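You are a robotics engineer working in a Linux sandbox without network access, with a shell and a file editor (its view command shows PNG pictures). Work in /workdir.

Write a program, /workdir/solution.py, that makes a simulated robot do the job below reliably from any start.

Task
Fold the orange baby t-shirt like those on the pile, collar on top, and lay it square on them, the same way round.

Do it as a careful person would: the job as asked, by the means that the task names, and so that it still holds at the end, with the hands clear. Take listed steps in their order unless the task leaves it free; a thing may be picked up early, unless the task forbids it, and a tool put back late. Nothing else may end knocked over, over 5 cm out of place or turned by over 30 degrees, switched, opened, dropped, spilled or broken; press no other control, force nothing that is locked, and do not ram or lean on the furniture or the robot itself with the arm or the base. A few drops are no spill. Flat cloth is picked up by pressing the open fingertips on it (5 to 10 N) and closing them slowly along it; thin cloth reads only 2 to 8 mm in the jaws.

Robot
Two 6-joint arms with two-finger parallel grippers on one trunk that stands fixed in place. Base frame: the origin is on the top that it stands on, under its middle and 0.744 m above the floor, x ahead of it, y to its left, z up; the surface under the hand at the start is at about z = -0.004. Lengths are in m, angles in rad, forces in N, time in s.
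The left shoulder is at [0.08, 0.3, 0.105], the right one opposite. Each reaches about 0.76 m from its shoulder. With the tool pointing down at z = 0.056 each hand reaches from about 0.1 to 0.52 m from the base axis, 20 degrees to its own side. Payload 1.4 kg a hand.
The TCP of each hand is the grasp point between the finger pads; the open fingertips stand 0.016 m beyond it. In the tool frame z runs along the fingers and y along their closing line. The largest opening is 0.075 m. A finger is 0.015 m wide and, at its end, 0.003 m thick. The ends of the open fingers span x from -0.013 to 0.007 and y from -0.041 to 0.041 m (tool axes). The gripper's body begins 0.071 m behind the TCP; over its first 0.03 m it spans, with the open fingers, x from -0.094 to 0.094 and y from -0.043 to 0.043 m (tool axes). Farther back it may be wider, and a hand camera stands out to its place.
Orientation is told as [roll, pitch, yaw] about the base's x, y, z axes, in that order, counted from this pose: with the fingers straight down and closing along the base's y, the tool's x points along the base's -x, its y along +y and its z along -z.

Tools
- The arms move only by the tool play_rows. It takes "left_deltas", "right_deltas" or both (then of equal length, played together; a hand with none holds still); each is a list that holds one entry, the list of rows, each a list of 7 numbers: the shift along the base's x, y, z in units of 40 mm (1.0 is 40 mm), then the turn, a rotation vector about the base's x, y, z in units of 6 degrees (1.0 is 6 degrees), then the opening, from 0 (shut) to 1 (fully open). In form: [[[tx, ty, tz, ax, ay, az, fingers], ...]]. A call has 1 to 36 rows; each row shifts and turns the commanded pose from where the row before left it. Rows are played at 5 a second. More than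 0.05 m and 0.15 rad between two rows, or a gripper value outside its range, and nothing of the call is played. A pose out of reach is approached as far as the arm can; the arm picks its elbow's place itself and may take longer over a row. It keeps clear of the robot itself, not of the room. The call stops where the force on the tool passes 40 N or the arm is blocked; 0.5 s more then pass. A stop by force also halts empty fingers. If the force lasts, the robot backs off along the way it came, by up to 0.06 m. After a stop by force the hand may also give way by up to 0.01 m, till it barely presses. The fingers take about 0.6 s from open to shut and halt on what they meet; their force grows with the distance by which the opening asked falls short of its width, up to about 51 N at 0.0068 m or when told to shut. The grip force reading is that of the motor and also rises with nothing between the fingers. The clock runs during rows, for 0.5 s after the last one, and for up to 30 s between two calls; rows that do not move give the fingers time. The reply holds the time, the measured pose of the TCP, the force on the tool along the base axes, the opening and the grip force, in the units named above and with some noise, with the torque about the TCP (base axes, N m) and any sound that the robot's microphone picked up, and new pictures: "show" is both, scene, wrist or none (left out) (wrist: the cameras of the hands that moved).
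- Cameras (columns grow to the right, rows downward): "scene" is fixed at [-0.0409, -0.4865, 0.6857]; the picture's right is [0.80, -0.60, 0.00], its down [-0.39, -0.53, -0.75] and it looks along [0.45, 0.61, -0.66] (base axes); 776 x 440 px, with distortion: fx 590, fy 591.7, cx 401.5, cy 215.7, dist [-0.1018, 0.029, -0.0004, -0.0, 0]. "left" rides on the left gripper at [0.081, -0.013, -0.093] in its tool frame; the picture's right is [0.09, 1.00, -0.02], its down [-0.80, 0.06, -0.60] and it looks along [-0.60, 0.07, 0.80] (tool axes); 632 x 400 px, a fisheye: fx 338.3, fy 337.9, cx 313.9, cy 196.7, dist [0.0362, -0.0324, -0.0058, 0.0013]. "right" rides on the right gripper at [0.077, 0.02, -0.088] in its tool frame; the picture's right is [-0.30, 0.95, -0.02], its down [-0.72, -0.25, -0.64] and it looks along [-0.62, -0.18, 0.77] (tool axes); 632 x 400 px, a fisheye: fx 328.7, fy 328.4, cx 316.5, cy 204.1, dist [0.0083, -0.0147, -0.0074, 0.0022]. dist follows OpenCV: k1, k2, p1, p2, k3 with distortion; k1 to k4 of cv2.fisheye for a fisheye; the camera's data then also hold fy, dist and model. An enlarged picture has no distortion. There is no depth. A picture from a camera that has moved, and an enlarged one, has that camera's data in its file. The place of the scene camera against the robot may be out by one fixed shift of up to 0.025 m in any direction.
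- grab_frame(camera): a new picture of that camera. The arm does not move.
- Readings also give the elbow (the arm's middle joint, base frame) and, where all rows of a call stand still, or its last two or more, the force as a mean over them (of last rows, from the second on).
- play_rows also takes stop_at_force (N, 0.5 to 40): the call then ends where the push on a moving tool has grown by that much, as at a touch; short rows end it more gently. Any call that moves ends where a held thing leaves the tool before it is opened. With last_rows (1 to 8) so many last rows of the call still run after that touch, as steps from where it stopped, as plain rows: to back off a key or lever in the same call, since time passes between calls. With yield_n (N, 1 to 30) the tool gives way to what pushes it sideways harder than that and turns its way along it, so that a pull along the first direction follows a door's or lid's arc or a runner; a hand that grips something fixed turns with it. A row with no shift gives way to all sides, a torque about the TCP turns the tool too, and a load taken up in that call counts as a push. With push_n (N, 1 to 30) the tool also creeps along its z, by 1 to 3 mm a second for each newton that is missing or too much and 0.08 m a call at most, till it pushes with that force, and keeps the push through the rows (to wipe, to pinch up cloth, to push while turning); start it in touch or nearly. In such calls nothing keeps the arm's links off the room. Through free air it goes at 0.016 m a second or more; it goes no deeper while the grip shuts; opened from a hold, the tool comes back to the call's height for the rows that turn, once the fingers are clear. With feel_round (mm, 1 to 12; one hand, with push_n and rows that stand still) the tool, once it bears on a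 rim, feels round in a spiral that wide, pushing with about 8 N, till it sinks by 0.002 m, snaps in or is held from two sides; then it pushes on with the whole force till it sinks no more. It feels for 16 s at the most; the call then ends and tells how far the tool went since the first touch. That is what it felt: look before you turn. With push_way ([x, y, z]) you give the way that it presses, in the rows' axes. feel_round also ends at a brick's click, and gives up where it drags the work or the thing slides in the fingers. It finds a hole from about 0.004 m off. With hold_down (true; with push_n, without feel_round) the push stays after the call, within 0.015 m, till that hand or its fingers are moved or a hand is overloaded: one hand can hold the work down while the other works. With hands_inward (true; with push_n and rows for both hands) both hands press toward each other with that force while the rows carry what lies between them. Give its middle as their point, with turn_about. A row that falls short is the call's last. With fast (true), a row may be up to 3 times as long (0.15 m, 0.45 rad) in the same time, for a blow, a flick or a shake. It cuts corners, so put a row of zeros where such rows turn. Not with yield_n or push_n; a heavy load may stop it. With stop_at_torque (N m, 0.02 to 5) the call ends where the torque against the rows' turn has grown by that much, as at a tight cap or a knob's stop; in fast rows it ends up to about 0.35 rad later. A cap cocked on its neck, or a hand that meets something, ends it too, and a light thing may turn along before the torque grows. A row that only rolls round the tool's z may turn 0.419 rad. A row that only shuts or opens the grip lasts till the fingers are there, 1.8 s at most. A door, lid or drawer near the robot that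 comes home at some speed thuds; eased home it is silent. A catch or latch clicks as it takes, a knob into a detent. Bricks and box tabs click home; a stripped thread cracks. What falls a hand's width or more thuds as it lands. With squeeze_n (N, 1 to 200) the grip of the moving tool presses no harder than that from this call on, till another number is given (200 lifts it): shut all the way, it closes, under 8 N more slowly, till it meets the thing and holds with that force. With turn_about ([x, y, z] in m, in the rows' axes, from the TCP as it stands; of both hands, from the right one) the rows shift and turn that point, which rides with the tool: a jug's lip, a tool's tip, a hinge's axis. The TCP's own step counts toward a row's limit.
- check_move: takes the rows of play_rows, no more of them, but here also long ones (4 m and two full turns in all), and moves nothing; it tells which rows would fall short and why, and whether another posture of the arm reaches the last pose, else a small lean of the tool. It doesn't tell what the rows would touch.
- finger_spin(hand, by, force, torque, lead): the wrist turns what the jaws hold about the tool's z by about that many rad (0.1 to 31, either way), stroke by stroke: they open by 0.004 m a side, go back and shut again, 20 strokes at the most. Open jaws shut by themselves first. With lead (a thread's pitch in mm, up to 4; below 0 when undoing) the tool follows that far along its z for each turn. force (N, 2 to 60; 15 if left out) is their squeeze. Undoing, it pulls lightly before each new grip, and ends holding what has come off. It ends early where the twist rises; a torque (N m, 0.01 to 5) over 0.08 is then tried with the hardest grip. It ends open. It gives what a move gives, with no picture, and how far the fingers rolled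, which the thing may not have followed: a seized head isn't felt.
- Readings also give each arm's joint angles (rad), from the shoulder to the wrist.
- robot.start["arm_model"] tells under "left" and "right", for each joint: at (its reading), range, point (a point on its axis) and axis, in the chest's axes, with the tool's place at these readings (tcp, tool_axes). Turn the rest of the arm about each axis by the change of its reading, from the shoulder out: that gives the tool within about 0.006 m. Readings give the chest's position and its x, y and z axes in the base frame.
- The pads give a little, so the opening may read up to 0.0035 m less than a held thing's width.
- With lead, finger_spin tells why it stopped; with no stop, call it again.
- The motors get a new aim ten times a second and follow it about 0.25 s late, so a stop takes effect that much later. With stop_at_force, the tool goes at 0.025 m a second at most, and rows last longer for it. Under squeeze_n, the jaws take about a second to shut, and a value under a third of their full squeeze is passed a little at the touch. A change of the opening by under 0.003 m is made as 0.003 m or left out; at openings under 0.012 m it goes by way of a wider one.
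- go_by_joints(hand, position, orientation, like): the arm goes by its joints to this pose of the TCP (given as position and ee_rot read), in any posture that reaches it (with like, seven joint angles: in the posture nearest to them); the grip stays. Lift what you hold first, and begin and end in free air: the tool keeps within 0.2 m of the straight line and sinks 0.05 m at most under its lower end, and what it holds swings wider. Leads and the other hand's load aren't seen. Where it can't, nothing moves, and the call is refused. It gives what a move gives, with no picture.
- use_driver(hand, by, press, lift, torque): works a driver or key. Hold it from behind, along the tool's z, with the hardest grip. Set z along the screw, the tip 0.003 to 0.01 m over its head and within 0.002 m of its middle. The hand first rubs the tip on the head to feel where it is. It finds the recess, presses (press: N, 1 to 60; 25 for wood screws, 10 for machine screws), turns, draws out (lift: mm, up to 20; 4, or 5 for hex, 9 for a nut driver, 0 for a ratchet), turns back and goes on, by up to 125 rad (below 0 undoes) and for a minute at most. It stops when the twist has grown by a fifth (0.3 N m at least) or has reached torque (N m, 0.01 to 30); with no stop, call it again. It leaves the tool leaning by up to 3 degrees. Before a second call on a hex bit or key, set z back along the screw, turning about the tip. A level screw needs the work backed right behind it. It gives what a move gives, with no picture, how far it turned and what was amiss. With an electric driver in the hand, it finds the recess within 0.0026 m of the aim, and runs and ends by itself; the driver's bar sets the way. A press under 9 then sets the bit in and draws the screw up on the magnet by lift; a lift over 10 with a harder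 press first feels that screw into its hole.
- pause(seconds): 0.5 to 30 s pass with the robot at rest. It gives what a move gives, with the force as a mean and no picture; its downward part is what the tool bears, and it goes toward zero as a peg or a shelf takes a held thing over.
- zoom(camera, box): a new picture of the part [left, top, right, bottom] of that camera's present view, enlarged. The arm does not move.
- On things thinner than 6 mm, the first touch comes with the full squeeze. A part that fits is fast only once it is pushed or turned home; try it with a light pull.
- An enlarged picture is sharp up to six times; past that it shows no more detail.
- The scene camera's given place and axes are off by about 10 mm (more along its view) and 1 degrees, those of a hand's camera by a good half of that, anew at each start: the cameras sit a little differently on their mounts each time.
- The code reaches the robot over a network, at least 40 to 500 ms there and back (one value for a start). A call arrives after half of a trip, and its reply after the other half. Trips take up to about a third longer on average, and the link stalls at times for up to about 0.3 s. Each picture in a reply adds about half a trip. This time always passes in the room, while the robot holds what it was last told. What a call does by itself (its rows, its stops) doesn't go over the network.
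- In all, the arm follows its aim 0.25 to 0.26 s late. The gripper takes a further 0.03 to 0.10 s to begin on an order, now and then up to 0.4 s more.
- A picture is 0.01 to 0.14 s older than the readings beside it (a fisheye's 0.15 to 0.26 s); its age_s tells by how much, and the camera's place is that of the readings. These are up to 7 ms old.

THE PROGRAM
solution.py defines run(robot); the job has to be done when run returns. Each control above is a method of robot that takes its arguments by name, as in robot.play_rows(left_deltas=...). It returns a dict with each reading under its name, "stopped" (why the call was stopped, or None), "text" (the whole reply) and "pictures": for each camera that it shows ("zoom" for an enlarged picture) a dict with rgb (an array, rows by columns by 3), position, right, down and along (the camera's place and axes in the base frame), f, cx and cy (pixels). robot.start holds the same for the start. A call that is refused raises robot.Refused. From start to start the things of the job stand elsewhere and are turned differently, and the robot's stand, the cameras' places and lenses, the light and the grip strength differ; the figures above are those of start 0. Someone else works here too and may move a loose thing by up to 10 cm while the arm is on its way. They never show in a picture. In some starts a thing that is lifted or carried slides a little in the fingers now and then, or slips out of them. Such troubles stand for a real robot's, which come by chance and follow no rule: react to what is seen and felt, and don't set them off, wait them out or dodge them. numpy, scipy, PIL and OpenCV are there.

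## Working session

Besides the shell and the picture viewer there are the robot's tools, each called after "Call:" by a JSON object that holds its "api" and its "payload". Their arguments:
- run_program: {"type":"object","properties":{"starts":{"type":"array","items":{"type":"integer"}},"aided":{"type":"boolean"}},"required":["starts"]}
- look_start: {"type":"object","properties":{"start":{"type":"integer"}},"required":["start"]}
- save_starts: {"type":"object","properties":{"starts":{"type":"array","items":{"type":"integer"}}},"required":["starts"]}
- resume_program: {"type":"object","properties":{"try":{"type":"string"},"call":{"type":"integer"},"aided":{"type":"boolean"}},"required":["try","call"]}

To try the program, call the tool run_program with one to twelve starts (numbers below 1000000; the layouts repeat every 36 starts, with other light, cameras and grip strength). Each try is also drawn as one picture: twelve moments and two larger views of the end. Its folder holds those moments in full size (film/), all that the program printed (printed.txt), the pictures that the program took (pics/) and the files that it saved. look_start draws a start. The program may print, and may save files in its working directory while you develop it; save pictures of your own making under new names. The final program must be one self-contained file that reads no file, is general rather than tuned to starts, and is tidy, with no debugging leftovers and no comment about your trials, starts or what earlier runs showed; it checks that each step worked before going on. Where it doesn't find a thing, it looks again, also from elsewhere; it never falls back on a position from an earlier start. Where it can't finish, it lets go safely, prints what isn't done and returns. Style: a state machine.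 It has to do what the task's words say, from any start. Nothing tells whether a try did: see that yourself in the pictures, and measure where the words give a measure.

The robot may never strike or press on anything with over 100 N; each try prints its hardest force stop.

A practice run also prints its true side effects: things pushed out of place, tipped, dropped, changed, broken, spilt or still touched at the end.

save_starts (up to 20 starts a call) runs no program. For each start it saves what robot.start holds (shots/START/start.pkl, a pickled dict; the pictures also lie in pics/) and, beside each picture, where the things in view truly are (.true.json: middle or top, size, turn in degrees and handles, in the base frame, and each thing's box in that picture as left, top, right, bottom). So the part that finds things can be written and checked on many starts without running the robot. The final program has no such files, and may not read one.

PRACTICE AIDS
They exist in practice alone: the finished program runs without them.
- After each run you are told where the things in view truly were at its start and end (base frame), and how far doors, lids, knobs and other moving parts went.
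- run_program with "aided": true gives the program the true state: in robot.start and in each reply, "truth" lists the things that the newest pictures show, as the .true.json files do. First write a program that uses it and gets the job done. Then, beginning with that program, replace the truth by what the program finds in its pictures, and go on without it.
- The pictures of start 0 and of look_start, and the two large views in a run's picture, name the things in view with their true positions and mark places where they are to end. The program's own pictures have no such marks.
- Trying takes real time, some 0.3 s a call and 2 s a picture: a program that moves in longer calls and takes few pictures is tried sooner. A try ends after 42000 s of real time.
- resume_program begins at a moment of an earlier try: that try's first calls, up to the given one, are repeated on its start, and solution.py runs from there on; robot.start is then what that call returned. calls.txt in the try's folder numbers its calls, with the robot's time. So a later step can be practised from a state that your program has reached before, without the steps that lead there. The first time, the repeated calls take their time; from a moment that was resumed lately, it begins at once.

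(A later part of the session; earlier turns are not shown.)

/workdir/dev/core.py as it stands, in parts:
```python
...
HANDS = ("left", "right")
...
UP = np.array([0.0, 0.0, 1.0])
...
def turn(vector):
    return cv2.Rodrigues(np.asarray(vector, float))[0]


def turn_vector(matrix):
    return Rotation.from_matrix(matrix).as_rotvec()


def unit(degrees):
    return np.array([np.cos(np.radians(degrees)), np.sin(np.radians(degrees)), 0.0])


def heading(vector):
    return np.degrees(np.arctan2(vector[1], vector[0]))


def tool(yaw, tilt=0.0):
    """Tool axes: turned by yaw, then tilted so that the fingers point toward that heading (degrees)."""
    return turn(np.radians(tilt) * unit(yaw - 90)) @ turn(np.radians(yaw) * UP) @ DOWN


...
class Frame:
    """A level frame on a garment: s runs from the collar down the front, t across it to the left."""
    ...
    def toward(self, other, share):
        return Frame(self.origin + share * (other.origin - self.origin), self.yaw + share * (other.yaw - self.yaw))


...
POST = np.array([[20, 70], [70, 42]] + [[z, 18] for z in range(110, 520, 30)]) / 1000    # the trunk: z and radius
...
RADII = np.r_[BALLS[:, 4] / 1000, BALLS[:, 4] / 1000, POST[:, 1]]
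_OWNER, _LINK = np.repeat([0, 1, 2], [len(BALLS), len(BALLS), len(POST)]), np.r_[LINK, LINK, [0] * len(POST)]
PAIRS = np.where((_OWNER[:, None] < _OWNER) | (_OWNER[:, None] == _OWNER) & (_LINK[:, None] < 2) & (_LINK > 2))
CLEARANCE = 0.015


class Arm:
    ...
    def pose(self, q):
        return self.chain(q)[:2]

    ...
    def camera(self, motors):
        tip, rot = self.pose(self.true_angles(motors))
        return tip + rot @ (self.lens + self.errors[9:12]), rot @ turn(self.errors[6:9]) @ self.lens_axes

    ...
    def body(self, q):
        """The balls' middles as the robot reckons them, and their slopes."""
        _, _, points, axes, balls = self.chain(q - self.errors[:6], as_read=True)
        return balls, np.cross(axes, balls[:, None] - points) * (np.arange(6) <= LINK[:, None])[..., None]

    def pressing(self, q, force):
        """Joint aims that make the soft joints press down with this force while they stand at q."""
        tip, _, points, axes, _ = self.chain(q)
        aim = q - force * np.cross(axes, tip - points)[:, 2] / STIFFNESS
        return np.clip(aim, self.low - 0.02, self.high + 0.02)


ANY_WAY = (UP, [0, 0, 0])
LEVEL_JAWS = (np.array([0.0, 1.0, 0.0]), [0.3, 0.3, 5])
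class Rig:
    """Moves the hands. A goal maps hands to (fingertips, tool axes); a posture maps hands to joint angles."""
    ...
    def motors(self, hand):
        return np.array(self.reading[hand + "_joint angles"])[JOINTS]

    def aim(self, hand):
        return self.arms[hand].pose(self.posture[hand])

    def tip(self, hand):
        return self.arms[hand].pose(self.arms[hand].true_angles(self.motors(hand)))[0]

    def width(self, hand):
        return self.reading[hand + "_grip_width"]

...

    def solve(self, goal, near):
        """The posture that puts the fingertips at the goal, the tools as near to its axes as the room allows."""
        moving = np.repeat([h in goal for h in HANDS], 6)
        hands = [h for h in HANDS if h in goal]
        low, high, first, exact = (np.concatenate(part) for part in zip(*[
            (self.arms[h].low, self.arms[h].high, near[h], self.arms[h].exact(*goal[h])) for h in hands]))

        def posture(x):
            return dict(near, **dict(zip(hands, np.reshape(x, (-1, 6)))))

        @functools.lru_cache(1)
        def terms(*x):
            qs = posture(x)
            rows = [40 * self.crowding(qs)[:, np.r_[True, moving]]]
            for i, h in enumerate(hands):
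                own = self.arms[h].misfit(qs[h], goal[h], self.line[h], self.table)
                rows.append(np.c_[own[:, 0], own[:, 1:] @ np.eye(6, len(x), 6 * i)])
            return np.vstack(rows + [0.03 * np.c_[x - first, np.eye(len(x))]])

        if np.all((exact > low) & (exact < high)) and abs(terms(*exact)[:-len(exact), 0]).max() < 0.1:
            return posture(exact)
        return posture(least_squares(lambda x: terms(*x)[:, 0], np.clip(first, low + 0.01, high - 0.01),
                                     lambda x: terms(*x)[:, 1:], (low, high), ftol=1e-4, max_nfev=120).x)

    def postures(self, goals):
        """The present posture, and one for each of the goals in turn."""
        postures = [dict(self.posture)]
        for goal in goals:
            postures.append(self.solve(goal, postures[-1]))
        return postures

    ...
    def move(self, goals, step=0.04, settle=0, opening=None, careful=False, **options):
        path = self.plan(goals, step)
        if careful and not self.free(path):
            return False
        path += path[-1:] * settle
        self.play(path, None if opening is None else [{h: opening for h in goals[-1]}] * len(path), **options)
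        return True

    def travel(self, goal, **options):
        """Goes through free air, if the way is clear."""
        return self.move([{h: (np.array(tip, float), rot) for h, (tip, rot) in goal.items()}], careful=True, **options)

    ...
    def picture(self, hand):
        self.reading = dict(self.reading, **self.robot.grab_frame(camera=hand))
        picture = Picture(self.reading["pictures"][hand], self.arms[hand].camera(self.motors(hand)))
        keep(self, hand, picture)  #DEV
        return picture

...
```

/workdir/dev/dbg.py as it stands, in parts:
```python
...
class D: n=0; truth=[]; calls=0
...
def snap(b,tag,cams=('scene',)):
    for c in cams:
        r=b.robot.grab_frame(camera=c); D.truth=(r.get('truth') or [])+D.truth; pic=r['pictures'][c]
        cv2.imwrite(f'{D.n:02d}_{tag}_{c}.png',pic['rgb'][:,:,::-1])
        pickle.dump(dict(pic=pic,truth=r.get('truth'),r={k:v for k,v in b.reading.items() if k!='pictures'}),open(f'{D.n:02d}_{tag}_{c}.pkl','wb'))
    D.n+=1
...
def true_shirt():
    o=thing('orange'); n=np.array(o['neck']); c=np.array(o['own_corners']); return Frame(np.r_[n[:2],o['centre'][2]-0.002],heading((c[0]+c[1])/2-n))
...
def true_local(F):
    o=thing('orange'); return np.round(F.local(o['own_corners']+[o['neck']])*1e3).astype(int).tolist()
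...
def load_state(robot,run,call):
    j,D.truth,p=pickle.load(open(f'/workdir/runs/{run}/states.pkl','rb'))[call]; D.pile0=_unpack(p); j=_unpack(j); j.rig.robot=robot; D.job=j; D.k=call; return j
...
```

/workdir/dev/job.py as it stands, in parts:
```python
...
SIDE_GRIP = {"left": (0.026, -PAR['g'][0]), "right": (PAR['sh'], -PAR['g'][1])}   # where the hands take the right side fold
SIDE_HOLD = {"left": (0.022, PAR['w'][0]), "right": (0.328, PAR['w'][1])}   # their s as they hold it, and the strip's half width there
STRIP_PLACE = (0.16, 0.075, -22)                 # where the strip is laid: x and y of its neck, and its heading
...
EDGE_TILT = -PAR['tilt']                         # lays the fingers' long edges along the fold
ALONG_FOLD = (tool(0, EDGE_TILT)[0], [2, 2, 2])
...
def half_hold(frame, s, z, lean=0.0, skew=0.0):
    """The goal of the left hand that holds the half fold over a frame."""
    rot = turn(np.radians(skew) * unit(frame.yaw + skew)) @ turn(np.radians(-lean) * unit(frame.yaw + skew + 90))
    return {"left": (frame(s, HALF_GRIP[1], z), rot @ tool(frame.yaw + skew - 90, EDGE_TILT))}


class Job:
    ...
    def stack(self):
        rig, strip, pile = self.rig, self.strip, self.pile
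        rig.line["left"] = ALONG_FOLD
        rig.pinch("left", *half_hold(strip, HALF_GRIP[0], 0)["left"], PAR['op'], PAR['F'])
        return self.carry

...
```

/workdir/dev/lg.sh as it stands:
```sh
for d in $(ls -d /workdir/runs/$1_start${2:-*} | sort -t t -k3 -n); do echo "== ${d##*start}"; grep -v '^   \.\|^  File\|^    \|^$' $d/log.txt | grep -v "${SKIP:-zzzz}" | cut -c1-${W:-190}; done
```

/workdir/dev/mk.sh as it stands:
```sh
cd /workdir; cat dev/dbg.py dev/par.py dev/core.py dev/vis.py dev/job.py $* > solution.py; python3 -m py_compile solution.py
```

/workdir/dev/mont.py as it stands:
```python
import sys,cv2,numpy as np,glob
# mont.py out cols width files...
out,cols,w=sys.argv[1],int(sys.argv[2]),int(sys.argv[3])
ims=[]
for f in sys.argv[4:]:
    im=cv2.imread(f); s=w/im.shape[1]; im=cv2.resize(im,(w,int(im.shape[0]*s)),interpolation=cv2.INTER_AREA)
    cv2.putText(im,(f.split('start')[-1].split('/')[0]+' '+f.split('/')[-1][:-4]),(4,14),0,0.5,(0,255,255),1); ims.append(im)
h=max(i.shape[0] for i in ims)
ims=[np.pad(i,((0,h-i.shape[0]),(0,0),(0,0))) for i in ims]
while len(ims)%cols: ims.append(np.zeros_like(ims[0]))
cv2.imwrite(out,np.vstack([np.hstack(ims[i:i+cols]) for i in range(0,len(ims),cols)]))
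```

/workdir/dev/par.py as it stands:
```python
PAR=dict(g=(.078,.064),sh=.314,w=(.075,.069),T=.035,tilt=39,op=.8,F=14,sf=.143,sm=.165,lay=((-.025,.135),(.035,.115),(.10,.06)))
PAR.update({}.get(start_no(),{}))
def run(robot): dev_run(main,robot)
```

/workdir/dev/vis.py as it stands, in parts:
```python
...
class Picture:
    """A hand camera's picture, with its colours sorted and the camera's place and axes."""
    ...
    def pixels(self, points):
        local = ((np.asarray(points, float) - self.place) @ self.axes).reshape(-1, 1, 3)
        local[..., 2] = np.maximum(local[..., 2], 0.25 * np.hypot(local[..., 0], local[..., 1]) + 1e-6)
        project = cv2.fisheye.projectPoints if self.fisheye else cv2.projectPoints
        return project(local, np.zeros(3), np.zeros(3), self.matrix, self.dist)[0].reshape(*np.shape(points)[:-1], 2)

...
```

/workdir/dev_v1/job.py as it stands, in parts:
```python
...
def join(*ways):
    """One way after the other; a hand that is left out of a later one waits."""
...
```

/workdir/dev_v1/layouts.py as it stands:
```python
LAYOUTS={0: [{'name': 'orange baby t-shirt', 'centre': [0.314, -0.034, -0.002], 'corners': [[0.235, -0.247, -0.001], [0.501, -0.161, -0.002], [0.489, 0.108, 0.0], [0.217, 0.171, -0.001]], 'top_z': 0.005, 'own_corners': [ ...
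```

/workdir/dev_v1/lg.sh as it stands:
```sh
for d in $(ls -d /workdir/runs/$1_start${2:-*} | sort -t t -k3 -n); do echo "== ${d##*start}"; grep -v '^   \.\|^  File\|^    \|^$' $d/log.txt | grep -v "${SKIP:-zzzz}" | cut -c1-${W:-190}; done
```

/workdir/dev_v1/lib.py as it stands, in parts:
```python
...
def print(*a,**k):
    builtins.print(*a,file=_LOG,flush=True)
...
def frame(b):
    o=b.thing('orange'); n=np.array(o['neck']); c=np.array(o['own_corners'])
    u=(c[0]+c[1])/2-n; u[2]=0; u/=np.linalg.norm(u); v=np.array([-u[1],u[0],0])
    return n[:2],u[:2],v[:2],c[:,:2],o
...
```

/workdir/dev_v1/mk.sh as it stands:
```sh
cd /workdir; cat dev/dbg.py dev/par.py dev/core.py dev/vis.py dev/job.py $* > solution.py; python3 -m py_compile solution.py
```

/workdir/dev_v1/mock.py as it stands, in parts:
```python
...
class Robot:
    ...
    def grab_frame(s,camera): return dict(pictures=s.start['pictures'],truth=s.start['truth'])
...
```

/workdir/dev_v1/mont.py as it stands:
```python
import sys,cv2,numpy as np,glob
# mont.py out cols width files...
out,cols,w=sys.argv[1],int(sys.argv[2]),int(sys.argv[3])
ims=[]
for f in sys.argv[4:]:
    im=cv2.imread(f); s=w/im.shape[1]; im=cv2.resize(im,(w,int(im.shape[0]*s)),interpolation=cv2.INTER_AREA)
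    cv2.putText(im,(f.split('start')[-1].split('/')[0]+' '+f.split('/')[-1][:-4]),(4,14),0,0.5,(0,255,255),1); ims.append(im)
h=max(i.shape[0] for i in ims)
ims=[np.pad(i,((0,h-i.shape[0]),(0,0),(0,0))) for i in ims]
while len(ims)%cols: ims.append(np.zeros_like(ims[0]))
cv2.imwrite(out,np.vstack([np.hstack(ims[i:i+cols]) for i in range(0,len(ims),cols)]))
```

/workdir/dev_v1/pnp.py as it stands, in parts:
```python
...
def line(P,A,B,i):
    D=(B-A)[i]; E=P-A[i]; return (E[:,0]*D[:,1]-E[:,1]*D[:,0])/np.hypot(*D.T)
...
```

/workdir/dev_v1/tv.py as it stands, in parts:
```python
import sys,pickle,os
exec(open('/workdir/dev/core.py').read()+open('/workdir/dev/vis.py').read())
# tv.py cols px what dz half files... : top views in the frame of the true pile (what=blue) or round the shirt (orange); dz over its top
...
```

View /workdir/dev/m.png

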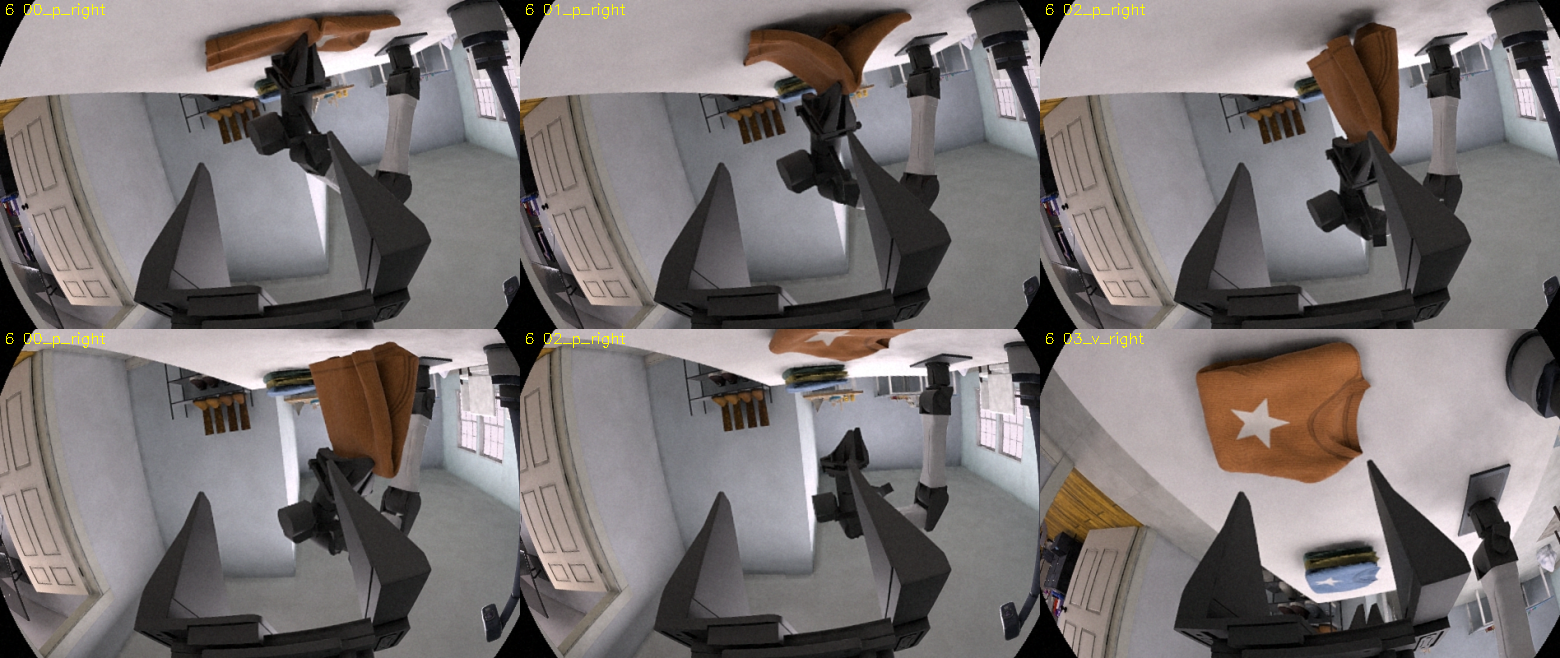

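```bash
cd /workdir; cat > dev/off.py <<'E'
import os,sys; os.environ.setdefault('START','0'); os.chdir('/tmp')
for f in('dbg','par','core','vis','job'): exec(open(f'/workdir/dev/{f}.py').read())
log=print
def gaps(rig,p,n=3):
    (l,_),(r,_)=(rig.arms[h].body(p[h]) for h in HANDS); m=np.vstack([l,r,POST[:,:1]*UP]); a,b=PAIRS; g=np.linalg.norm(m[a]-m[b],axis=1)-RADII[a]-RADII[b]
    return [(int(a[i]),int(b[i])-24,round(g[i]*1e3)) for i in np.argsort(g)[:n]]
E
cat > /tmp/a.py <<'E'
exec(open('/workdir/dev/off.py').read())
S=pickle.load(open('/workdir/runs/032_start26/states.pkl','rb'))
for c in sorted(S):
    if 36<c<50:
        j=load_state(None,'032_start26',c); r=j.rig
        print(c,gaps(r,r.posture),[np.round(r.aim(h)[1][:,2],2).tolist() for h in HANDS], gaps(r,dict(r.posture,right=r.arms['right'].pressing(r.posture['right'],8)),1))
E
python3 /tmp/a.py; grep -n '' runs/032_start26/log.txt | sed -n 17,30p | cut -c1-130
```

```text
37 [(3, -1, 84), (4, -1, 88), (2, -1, 89)] [[0.17, -0.03, -0.98], [0.17, -0.0, -0.98]] [(3, -1, 84)]
38 [(23, 1, 100), (7, 34, 107), (7, 35, 108)] [[-0.0, -0.0, -1.0], [0.17, -0.0, -0.98]] [(23, 1, 100)]
39 [(23, 24, 88), (23, 1, 101), (23, 0, 103)] [[0.0, 0.05, -1.0], [0.17, -0.0, -0.98]] [(23, 24, 88)]
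40 [(23, 24, 87), (23, 25, 102), (23, 1, 103)] [[0.0, 0.07, -1.0], [0.17, -0.0, -0.98]] [(23, 24, 87)]
41 [(23, 1, 98), (23, 24, 106), (7, 34, 106)] [[-0.0, -0.0, -1.0], [0.17, -0.0, -0.98]] [(23, 1, 98)]
42 [(13, 6, 15), (11, 7, 15), (12, 7, 21)] [[-0.08, -0.15, -0.99], [0.28, 0.08, -0.96]] [(13, 6, 2)]
43 [(11, 7, 15), (13, 6, 18), (12, 7, 21)] [[-0.08, -0.15, -0.99], [0.27, 0.1, -0.96]] [(13, 6, 5)]
44 [(11, 7, 15), (13, 6, 18), (12, 7, 21)] [[-0.08, -0.15, -0.99], [0.28, 0.1, -0.96]] [(11, 7, 5)]
45 [(11, 7, 15), (13, 6, 18), (12, 7, 21)] [[-0.08, -0.15, -0.99], [0.28, 0.1, -0.96]] [(11, 7, 5)]
46 [(11, 7, 15), (13, 6, 18), (12, 7, 21)] [[-0.08, -0.15, -0.99], [0.28, 0.1, -0.96]] [(11, 7, 5)]
47 [(11, 7, 15), (13, 6, 18), (12, 7, 21)] [[-0.08, -0.15, -0.99], [0.28, 0.1, -0.96]] [(11, 7, 5)]
48 [(11, 7, 15), (13, 6, 18), (12, 7, 21)] [[-0.08, -0.15, -0.99], [0.28, 0.1, -0.96]] [(11, 7, 5)]
49 [(11, 7, 15), (13, 6, 18), (12, 7, 21)] [[-0.08, -0.15, -0.99], [0.28, 0.1, -0.96]] [(11, 7, 5)]
17:   . 37 45.4 ('l', [-8, 6, -3], -2, 75.0) ('r', [-9, 2, 1], -2, 75.0)
18:   . 38 48.3 ('l', [4, 0, 11], 0, 41.1) ('r', [-8, 2, 2], -1, 75.0)
19:   . 39 50.1 ('l', [5, -7, 22], 8, 41.1) ('r', [-8, 2, 2], -1, 75.0)
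20:   . 40 52.3 ('l', [4, -8, 22], 7, 3.3) ('r', [-8, 2, 2], -2, 75.0)
21:shut left 0.0033 [1. 6. 6.] [-1. -1.  0.]
22:   . 41 53.3 ('l', [4, 4, -1], 0, 3.3) ('r', [-8, 2, 2], -2, 75.0)
23:   . 42 56.4 ('l', [1, 3, -5], 0, 3.3) ('r', [-2, 3, 11], 0, 41.1)
24:   !! call None [('right', 'row 3 (row 3: the arm would meet the other arm; short by 0.008 m and 0.017 rad)')]
25:   . 43 57.7 ('l', [1, 2, -6], 2, 3.3) ('r', [0, 0, 0], 1, 41.1)
26:   !! call None [('right', 'row 1 (row 1: the arm would meet the other arm; short by 0.022 m and 0.052 rad)')]
27:   . 44 58.5 ('l', [1, 2, -6], 2, 3.3) ('r', [0, 0, 0], 0, 41.1)
28:   !! call None [('right', 'row 1 (row 1: the arm would meet the other arm; short by 0.032 m and 0.087 rad)')]
29:   . 45 59.3 ('l', [1, 2, -6], 3, 3.3) ('r', [0, 0, 0], 1, 41.1)
30:   !! call None [('right', 'row 1 (row 1: the arm would meet the other arm; short by 0.032 m and 0.087 rad)')]
```

```bash
cd /workdir; python3 - <<'E'
s=open('dev/core.py').read()
s=s.replace("CLEARANCE = 0.015\n","CLEARANCE = np.where(_OWNER[PAIRS[0]] + _OWNER[PAIRS[1]] == 1, 0.05, 0.015)      # wider between the two arms\n")
open('dev/core.py','w').write(s)
E
cat > dev/feas3.py <<'E'
exec(open('/workdir/dev/off.py').read()); exec(open('/workdir/dev/layouts.py').read())
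class R: pass
for k in range(36):
    R.start=pickle.load(open(f'/workdir/shots/{k}/start.pkl','rb')); D.truth=LAYOUTS[k]; rig=Rig(R); shirt=true_shirt(); rig.table=shirt.origin[2]
    lay=Frame([*STRIP_PLACE[:2],rig.table],STRIP_PLACE[2])
    def go(goals):
        ps=rig.postures(goals)[1:]; rig.posture=ps[-1]
        return [[(round(np.linalg.norm(rig.arms[h].pose(p[h])[0]-g[h][0])*1e3),round(np.degrees(np.linalg.norm(turn_vector(rig.arms[h].pose(p[h])[1]@g[h][1].T))))) for h in g] for g,p in zip(goals,ps)]
    go([{"left": (np.array([0.25, 0.18, 0.14]), tool(-10, 10)), "right": (np.array([0.44, -0.34, 0.10]), tool(0, 10))}])
    rig.line['left']=LEVEL_JAWS; a=go([{'left':(shirt(*SIDE_GRIP['left']),tool(shirt.yaw))}]); rig.line['left']=ANY_WAY; rig.line['right']=LEVEL_JAWS
    b=go([{'left':rig.aim('left'),'right':(shirt(*SIDE_GRIP['right'],z),tool(shirt.yaw))} for z in(.06,0)]); rig.line['right']=ANY_WAY
    c=go([{h: (frame(s, t, z), tool(frame.yaw)) for h, (s, _) in SIDE_HOLD.items()} for frame, t, z in ((shirt.toward(lay, 0.5), -0.05, 0.11), (lay, 0, 0.25), (lay, -0.07, 0.315),(lay,.08,.145),(lay,-.07,.012))])
    f=lambda x:' '.join('/'.join(f'{d}' + (f'({e}mm)' if e>2 else '') for e,d in y) for y in x)
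    print(k,f(a),'|',f(b),'|',f(c))
E
python3 dev/feas3.py
```

```text
0 0 | 12/14 14/14 | 12/13 23/30 34/37 0/26 0/0
1 0 | 4/10 6/7 | 2/9 22/30 34/37 0/25 0/0
2 0 | 5/22 13/18 | 5/13 21/30 33/36 0/25 0/0
3 0 | 16/28 20/25 | 7/17 22/30 33/36 0/25 0/0
4 0 | 7/18 13/15 | 10/13 22/30 33/36 0/25 0/0
5 0 | 7/17 13/15 | 9/12 22/30 34/37 0/26 0/0
6 0 | 5/17 10/13 | 6/12 22/30 34/37 0/25 0/0
7 0 | 11/12 15/11 | 13/10 23/31 35/38 0/26 0/0
8 0 | 8/31 7/25 | 1/16 22/30 34/37 0/25 0/0
9 0 | 4/27 7/21 | 1/15 23/31 34/37 0/26 0/0
10 0 | 5/22 13/61 | 5/13 21/29 33/36 0/25 0/0
11 0 | 10/32 18/27 | 1/18 22/30 34/37 0/25 0/0
12 54 | 17/1 15/7 | 16/9 21/30 33/36 0/25 0/0
13 8 | 3/8 5/8 | 6/9 22/30 33/36 0/25 0/0
14 18 | 0/0 0/0 | 0/6 22/30 33/36 0/25 0/0
15 0 | 19/36 29/33 | 16/24 23/31 34/37 0/26 0/0
16 24 | 10/6 7/2 | 0/3 23/30 34/37 0/26 0/0
17 0 | 6/25 14/20 | 4/15 22/30 33/36 0/25 0/0
18 12 | 0/0 0/0 | 1/7 23/31 34/37 0/26 0/0
19 0 | 8/24 16/20 | 5/15 22/30 34/37 0/25 0/0
20 54 | 20/15 23/12 | 16/15 21/29 33/36 0/25 0/0
21 8 | 0/0 0/0 | 0/4 23/30 34/37 0/26 0/0
22 9 | 10/18 21/10 | 17/12 23/30 34/37 0/26 0/0
23 14 | 0/0 0/0 | 0/7 23/31 35/38 0/26 0/0
24 0 | 0/0 0/0 | 0/3 23/31 34/37 0/26 0/0
25 0 | 0/0 0/0 | 0/6 22/30 33/36 0/25 0/0
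26 0 | 11/31 16/31 | 14/19 23/30 34/37 0/26 0/0
27 0 | 26/38 33/33 | 9/25 23/31 34/37 0/26 0/0
28 0 | 13/16 19/12 | 15/12 23/31 34/37 0/26 0/0
29 0 | 10/31 17/26 | 1/18 22/30 34/37 0/26 0/0
30 0 | 7/17 10/14 | 5/11 22/30 33/36 0/25 0/0
31 0 | 7/28 12/22 | 1/15 23/31 35/38 0/26 0/0
32 0 | 6/7 6/7 | 6/8 22/30 33/36 0/25 0/0
33 0 | 23/38 29/33 | 6/23 22/30 34/37 0/25 0/0
34 0 | 11/20 22/18 | 14/15 23/31 34/37 0/26 0/0
35 0 | 6/6 8/6 | 6/7 23/31 35/38 0/26 0/0
```

```bash
cd /workdir; sed -e 's/for k in range(36)/for k in (10,12,14,16,20,27,15,33)/' -e "s/round(np.degrees(np.linalg.norm(turn_vector(rig.arms\[h\].pose(p\[h\])\[1\]@g\[h\]\[1\].T))))/np.degrees(turn_vector(g[h][1].T@rig.arms[h].pose(p[h])[1])).round().astype(int).tolist()/" dev/feas3.py > /tmp/a.py; python3 /tmp/a.py | sed 's/, /,/g' | cut -c1-200
```

```text
10 [0,0,0] | [4,3,-1]/[0,-22,-1] [6,11,-2]/[-8,13,59] | [4,-1,-1]/[-10,-8,2] [14,-16,-1]/[-24,-17,3] [25,-21,-2]/[-28,-23,3] [0,0,0]/[-21,-12,3] [0,0,0]/[0,0,0]
12 [16,-37,37] | [10,-1,-14]/[0,-1,1] [9,-1,-13]/[0,7,1] | [13,-8,-3]/[-9,-2,1] [14,-17,-1]/[-24,-17,3] [26,-21,-2]/[-28,-23,3] [0,0,0]/[-21,-13,3] [0,0,0]/[0,0,0]
14 [0,18,1] | [0,0,0]/[0,0,0] [0,0,0]/[0,0,0] | [0,0,0]/[-4,-4,0] [14,-17,-1]/[-24,-17,3] [26,-21,-2]/[-28,-23,3] [0,0,0]/[-21,-13,3] [0,0,0]/[0,0,0]
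16 [0,24,-1] | [-10,1,0]/[0,5,2] [-7,1,1]/[0,2,1] | [0,0,0]/[-2,-2,0] [14,-17,-1]/[-25,-17,3] [26,-22,-2]/[-28,-24,3] [0,0,0]/[-22,-13,3] [0,0,0]/[0,0,0]
20 [13,-37,36] | [17,1,-10]/[0,-15,-1] [19,1,-12]/[0,-12,0] | [15,-1,-3]/[-12,-9,2] [14,-16,-1]/[-24,-16,4] [25,-21,-2]/[-28,-23,3] [0,0,0]/[-21,-13,3] [0,0,0]/[0,0,0]
27 [0,0,0] | [22,-13,-2]/[-3,-38,-7] [31,-8,-7]/[-2,-33,-6] | [8,-4,-1]/[-15,-20,2] [15,-18,-1]/[-25,-17,3] [27,-22,-2]/[-29,-24,3] [0,0,0]/[-22,-13,3] [0,0,0]/[0,0,0]
15 [0,0,0] | [16,-8,-4]/[1,-35,4] [28,-5,-3]/[-1,-33,-2] | [14,7,-4]/[-15,-19,2] [15,-17,-1]/[-25,-17,4] [26,-22,-2]/[-29,-24,3] [0,0,0]/[-22,-13,3] [0,0,0]/[0,0,0]
33 [0,0,0] | [19,-13,-1]/[-2,-37,-7] [26,-12,-6]/[-2,-32,-6] | [5,-3,-1]/[-15,-18,2] [14,-17,-1]/[-25,-17,3] [26,-21,-2]/[-28,-23,3] [0,0,0]/[-22,-13,3] [0,0,0]/[0,0,0]
```

```bash
cd /workdir; python3 - <<'E'
s=open('dev/core.py').read()
old=s[s.index("        return posture(least_squares("):s.index("    def postures(")]
new='''        start = np.clip(first, low + 0.01, high - 0.01)
        return posture(start + least_squares(lambda x: terms(*start + x)[:, 0], 0 * start, lambda x: terms(*start + x)[:, 1:],
                                             (low - start, high - start), x_scale=0.03, ftol=1e-4, max_nfev=150).x)

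'''
s=s.replace(old,new)
open('dev/core.py','w').write(s)
E
time python3 /tmp/a.py | sed 's/, /,/g' | cut -c1-110; python3 dev/feas3.py | cut -d'|' -f1,2 | tr '\n' ';'
```

```text
10 [0,0,0] | [4,3,-1]/[0,-22,-1] [11,3,-3]/[0,-17,-1] | [5,-1,-1]/[-10,-8,2] [14,-16,-1]/[-24,-17,3] [25,-21,-
12 [16,-37,37] | [10,-1,-14]/[0,-1,1] [9,-1,-13]/[0,7,1] | [13,-8,-3]/[-9,-2,1] [14,-17,-1]/[-24,-17,3] [26,-2
14 [0,18,1] | [0,0,0]/[0,0,0] [0,0,0]/[0,0,0] | [0,0,0]/[-4,-4,0] [14,-17,-1]/[-25,-16,4] [26,-21,-2]/[-28,-23
16 [0,24,-1] | [-10,1,0]/[0,5,2] [-7,1,1]/[0,2,1] | [0,0,0]/[-2,-2,0] [14,-17,-1]/[-25,-17,3] [26,-22,-2]/[-28
20 [13,-37,36] | [17,1,-10]/[0,-15,-1] [19,1,-12]/[0,-12,0] | [16,-6,-3]/[-12,-6,2] [14,-16,-1]/[-24,-16,4] [2
27 [0,0,0] | [22,-13,-2]/[-3,-38,-7] [31,-8,-7]/[-2,-33,-6] | [7,0,-2]/[-16,-19,2] [15,-18,-1]/[-25,-17,3] [27
15 [0,0,0] | [16,-8,-4]/[1,-35,4] [28,-5,-3]/[-1,-33,-2] | [14,7,-4]/[-15,-19,2] [15,-17,-1]/[-25,-17,4] [26,-
33 [0,0,0] | [19,-13,-1]/[-2,-37,-7] [26,-12,-6]/[-2,-32,-6] | [5,-2,-1]/[-15,-18,2] [14,-17,-1]/[-25,-17,3] [
0 0 | 12/14 14/14 ;1 0 | 4/10 6/7 ;2 0 | 5/22 13/18 ;3 0 | 16/28 20/25 ;4 0 | 7/18 13/15 ;5 0 | 7/17 13/15 ;6 0 | 5/17 10/13 ;7 0 | 11/12 15/11 ;8 0 | 8/31 7/25 ;9 0 | 4/27 7/21 ;10 0 | 5/22 12/17 ;11 0 | 11/32 18/27 ;12 54 | 17/1 15/7 ;13 8 | 3/8 5/8 ;14 18 | 0/0 0/0 ;15 0 | 19/36 29/33 ;16 24 | 10/6 7/2 ;17 0 | 6/25 14/20 ;18 12 | 0/0 0/0 ;19 0 | 8/24 15/20 ;20 54 | 20/15 23/12 ;21 8 | 0/0 0/0 ;22 90 | 18/16 19/17 ;23 14 | 0/0 0/0 ;24 0 | 0/0 0/0 ;25 0 | 0/0 0/0 ;26 0 | 14/23 28/26 ;27 0 | 26/39 33/33 ;28 0 | 13/16 19/12 ;29 0 | 10/31 17/26 ;30 0 | 7/17 10/14 ;31 0 | 7/29 12/22 ;32 0 | 6/7 6/7 ;33 0 | 23/38 29/33 ;34 0 | 11/20 23/17 ;35 0 | 6/6 8/6 ;
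real	0m2.871s
user	0m2.978s
sys	0m0.065s
```

```bash
cd /workdir; python3 - <<'E'
s=open('dev/core.py').read()
old=s[s.index("        start = np.clip(first"):s.index("    def postures(")]
new='''        fits = [descend(np.clip(start, low + 0.01, high - 0.01)) for start in ([first, exact] if afresh else [first])]
        return posture(min(fits, key=lambda fit: fit[0])[1])

'''
s=s.replace(old,new)
s=s.replace('''        if np.all((exact > low)''','''        def descend(start):
            fit = least_squares(lambda x: terms(*start + x)[:, 0], 0 * start, lambda x: terms(*start + x)[:, 1:],
                                (low - start, high - start), x_scale=0.03, ftol=1e-4, max_nfev=150)
            return fit.cost, start + fit.x

        if np.all((exact > low)''')
s=s.replace("def solve(self, goal, near):","def solve(self, goal, near, afresh=False):")
s=s.replace("postures.append(self.solve(goal, postures[-1]))","postures.append(self.solve(goal, postures[-1], afresh=True))")
open('dev/core.py','w').write(s)
E
python3 dev/feas3.py | cut -d'|' -f1,2 | tr '\n' ';'
```

```text
0 0 | 12/14 14/14 ;1 0 | 4/10 6/7 ;2 0 | 6/22 13/18 ;3 0 | 16/28 20/25 ;4 0 | 7/18 13/15 ;5 0 | 7/17 13/15 ;6 0 | 5/17 10/13 ;7 0 | 11/12 15/11 ;8 0 | 8/31 7/25 ;9 0 | 4/27 7/21 ;10 0 | 5/22 12/17 ;11 0 | 11/32 18/27 ;12 21 | 14/13 21/8 ;13 8 | 3/8 5/8 ;14 18 | 0/0 0/0 ;15 0 | 20/29 38/31 ;16 24 | 10/6 7/2 ;17 0 | 6/25 14/20 ;18 12 | 0/0 0/0 ;19 0 | 8/24 15/20 ;20 5 | 15/16 20/13 ;21 8 | 0/0 0/0 ;22 9 | 10/18 21/10 ;23 14 | 0/0 0/0 ;24 0 | 0/0 0/0 ;25 0 | 0/0 0/0 ;26 0 | 14/23 28/26 ;27 0 | 26/38 33/33 ;28 0 | 13/16 19/12 ;29 0 | 10/31 17/26 ;30 0 | 7/17 10/14 ;31 0 | 7/28 12/22 ;32 0 | 6/7 6/7 ;33 0 | 23/38 29/33 ;34 0 | 11/20 23/17 ;35 0 | 6/6 8/6 ;
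```

```bash
cd /workdir; cat >> dev/dbg.py <<'E'
def variant(name):
    for i in range(999):
        try: os.close(os.open(f'/tmp/variant_{name}_{i}',os.O_CREAT|os.O_EXCL)); return i
        except FileExistsError: pass
def zoom_at(b,h,c,tag,half=.14,flip=True):
    p=Picture(b.robot.grab_frame(camera=h)['pictures'][h],b.arms[h].camera(b.motors(h))); u,v=p.pixels(c[None])[0]; w=330*half/np.linalg.norm(c-p.place)
    box=[int(np.clip(x,0,m)) for x,m in zip((u-w,v-.63*w,u+w,v+.63*w),(632,400,632,400))]
    if box[2]-box[0]<20 or box[3]-box[1]<20: return
    r=b.robot.zoom(camera=h,box=box); k=-1 if flip else 1; cv2.imwrite(f'{D.n:02d}_{tag}.png',r['pictures']['zoom']['rgb'][::k,::k,::-1]); D.n+=1
def side_view(b,P,tag='side'):
    c=P(.089,0,.015); a=heading(c-b.arms['right'].foot); d=max(.2,np.linalg.norm(c-b.arms['right'].foot)-.62)
    b.travel({'right':(c-d*unit(a)+.10*UP,tool(a,70))},opening=1.0,settle=2); zoom_at(b,'right',c,tag)
E
cat > dev/e14.py <<'E'
def main(robot):
    strip=load_state(robot,'032_start2',55).strip; j=load_state(robot,'032_start2',53); j.strip=strip; rig=j.rig
    v=[dict(T=.05),dict(T=.05,tilt=45),dict(T=.045,tilt=39,op=1.0,F=18),dict(T=.05,tilt=42,op=.6,F=10)][variant('a')]; PAR.update(v); log(v)
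    global HALF_GRIP,EDGE_TILT,ALONG_FOLD
    HALF_GRIP=(.165,PAR['T']); EDGE_TILT=-PAR['tilt']; ALONG_FOLD=(tool(0,EDGE_TILT)[0],[2,2,2])
    rig.travel({'right':(strip(.40,-.02,.03),tool(strip.yaw+75,-10)@turn([0,0,0]))},opening=1.)
    j.stack(); D.tag='p'; rig.picture('left'); rig.picture('right')
    rig.move([half_hold(strip,.165,z) for z in(.1,.22)],step=.025,settle=3); rig.picture('left'); snap(rig,'hang')
    log('hang',true_local(Frame(rig.tip('left')-HALF_GRIP[1]*strip.v,strip.yaw)),rig.width('left'))
E
bash dev/mk.sh dev/e14.py
```

```text
(no output)
```

Call:
{"api": "resume_program", "payload": {"try": "runs/032_start2", "call": 53, "aided": true}}

```text
start 2: the program ran to its end; ended at 103 s after 11 calls; force stops 0; side effects: none; picture: runs/033_start2/film.png
truly, at the start (base frame, m): orange baby t-shirt middle [0.316, 0.09, -0.007], its own corners (two of the hem, then the upper outer ends) [[0.502, -0.04, -0.007], [0.494, 0.23, -0.005], [0.223, 0.297, -0.006], [0.234, -0.121, -0.006]], the middle of its top edge [0.155, 0.086, -0.007], 100% lying open; folded blue baby t-shirt middle [0.418, 0.556, 0.041], turned 107.0 degrees; folded yellow baby t-shirt middle [0.416, 0.545, 0.021], turned 108.0 degrees; folded green baby t-shirt middle [0.419, 0.553, 0.001], turned 105.0 degrees
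truly, at the end (base frame, m): orange baby t-shirt middle [0.295, 0.0, -0.002], its own corners (two of the hem, then the upper outer ends) [[0.448, -0.082, -0.007], [0.469, -0.025, -0.007], [0.22, -0.003, -0.008], [0.227, 0.072, 0.007]], the middle of its top edge [0.151, 0.055, -0.007], 52% lying open
```

Call:
{"api": "resume_program", "payload": {"try": "runs/032_start2", "call": 53, "aided": true}}

```text
start 2: the program ran to its end; ended at 103 s after 11 calls; force stops 0; side effects: none; picture: runs/034_start2/film.png
truly, at the start (base frame, m): orange baby t-shirt middle [0.316, 0.09, -0.007], its own corners (two of the hem, then the upper outer ends) [[0.502, -0.04, -0.007], [0.494, 0.23, -0.005], [0.223, 0.297, -0.006], [0.234, -0.121, -0.006]], the middle of its top edge [0.155, 0.086, -0.007], 100% lying open; folded blue baby t-shirt middle [0.418, 0.556, 0.041], turned 107.0 degrees; folded yellow baby t-shirt middle [0.416, 0.545, 0.021], turned 108.0 degrees; folded green baby t-shirt middle [0.419, 0.553, 0.001], turned 105.0 degrees
truly, at the end (base frame, m): orange baby t-shirt middle [0.294, 0.0, -0.002], its own corners (two of the hem, then the upper outer ends) [[0.448, -0.081, -0.007], [0.468, -0.024, -0.007], [0.219, -0.003, -0.008], [0.225, 0.072, 0.007]], the middle of its top edge [0.15, 0.054, -0.007], 52% lying open
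```

```bash
cd /workdir; bash dev/lg.sh 033; bash dev/lg.sh 034; python3 dev/mont.py dev/m.png 4 400 runs/03[34]_*/0*.png
```

```text
== 2
{'T': 0.05}
shut left 0.0 [-14.  -1.   0.] [-26.  -7. -23.]
hang [[156, -26, -214], [153, 35, -214], [-85, -42, -215], [-108, 30, -200], [-171, -15, -214]] 0.0
== 2
{'T': 0.05, 'tilt': 45}
shut left 0.0 [-15.  -2.   0.] [-25. -13. -27.]
hang [[156, -26, -215], [152, 34, -215], [-85, -43, -216], [-109, 28, -201], [-171, -17, -215]] 0.0
```

```bash
cd /workdir; sed -i "/rig.travel({'right'/d; s/variant('a')/variant('b')/; s/snap(rig,'hang')/zoom_at(rig,'right',rig.tip('left')-.08*UP,'hang',.17)/; s/; rig.picture('right')//" dev/e14.py; bash dev/mk.sh dev/e14.py
```

```text
(no output)
```

Call:
{"api": "resume_program", "payload": {"try": "runs/032_start2", "call": 53, "aided": true}}

```text
start 2: the program ran to its end; ended at 94 s after 9 calls; force stops 0; side effects: baby tee is still touched; picture: runs/035_start2/film.png
truly, at the start (base frame, m): orange baby t-shirt middle [0.316, 0.09, -0.007], its own corners (two of the hem, then the upper outer ends) [[0.502, -0.04, -0.007], [0.494, 0.23, -0.005], [0.223, 0.297, -0.006], [0.234, -0.121, -0.006]], the middle of its top edge [0.155, 0.086, -0.007], 100% lying open; folded blue baby t-shirt middle [0.418, 0.556, 0.041], turned 107.0 degrees; folded yellow baby t-shirt middle [0.416, 0.545, 0.021], turned 108.0 degrees; folded green baby t-shirt middle [0.419, 0.553, 0.001], turned 105.0 degrees
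truly, at the end (base frame, m): orange baby t-shirt middle [0.309, 0.009, 0.125], its own corners (two of the hem, then the upper outer ends) [[0.289, -0.062, 0.023], [0.371, 0.073, 0.024], [0.324, 0.03, 0.075], [0.312, 0.031, 0.092]], the middle of its top edge [0.283, 0.018, 0.051], 16% lying open
```

Call:
{"api": "resume_program", "payload": {"try": "runs/032_start2", "call": 53, "aided": true}}

```text
start 2: the program ran to its end; ended at 95 s after 9 calls; force stops 0; side effects: baby tee is still touched; picture: runs/036_start2/film.png
truly, at the start (base frame, m): orange baby t-shirt middle [0.316, 0.09, -0.007], its own corners (two of the hem, then the upper outer ends) [[0.502, -0.04, -0.007], [0.494, 0.23, -0.005], [0.223, 0.297, -0.006], [0.234, -0.121, -0.006]], the middle of its top edge [0.155, 0.086, -0.007], 100% lying open; folded blue baby t-shirt middle [0.418, 0.556, 0.041], turned 107.0 degrees; folded yellow baby t-shirt middle [0.416, 0.545, 0.021], turned 108.0 degrees; folded green baby t-shirt middle [0.419, 0.553, 0.001], turned 105.0 degrees
truly, at the end (base frame, m): orange baby t-shirt middle [0.311, 0.006, 0.129], its own corners (two of the hem, then the upper outer ends) [[0.3, -0.054, 0.034], [0.365, 0.055, 0.039], [0.326, 0.01, 0.087], [0.318, 0.018, 0.077]], the middle of its top edge [0.281, 0.025, 0.052], 16% lying open
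```

```bash
cd /workdir; bash dev/lg.sh 035; bash dev/lg.sh 036; python3 dev/mont.py dev/m.png 3 440 runs/03[56]_*/0*.png
```

```text
== 2
{'T': 0.05}
shut left 0.0042 [-13.   0.  -0.] [ 1. -3. -1.]
hang [[6, -71, -172], [28, 86, -171], [2, 27, -120], [-10, 23, -103], [-32, 0, -144]] 0.0035
== 2
{'T': 0.05, 'tilt': 45}
shut left 0.0036 [-14.   2.   2.] [-1. -7. -2.]
hang [[16, -61, -159], [32, 65, -155], [12, 8, -107], [3, 12, -117], [-33, 5, -143]] 0.0033
```

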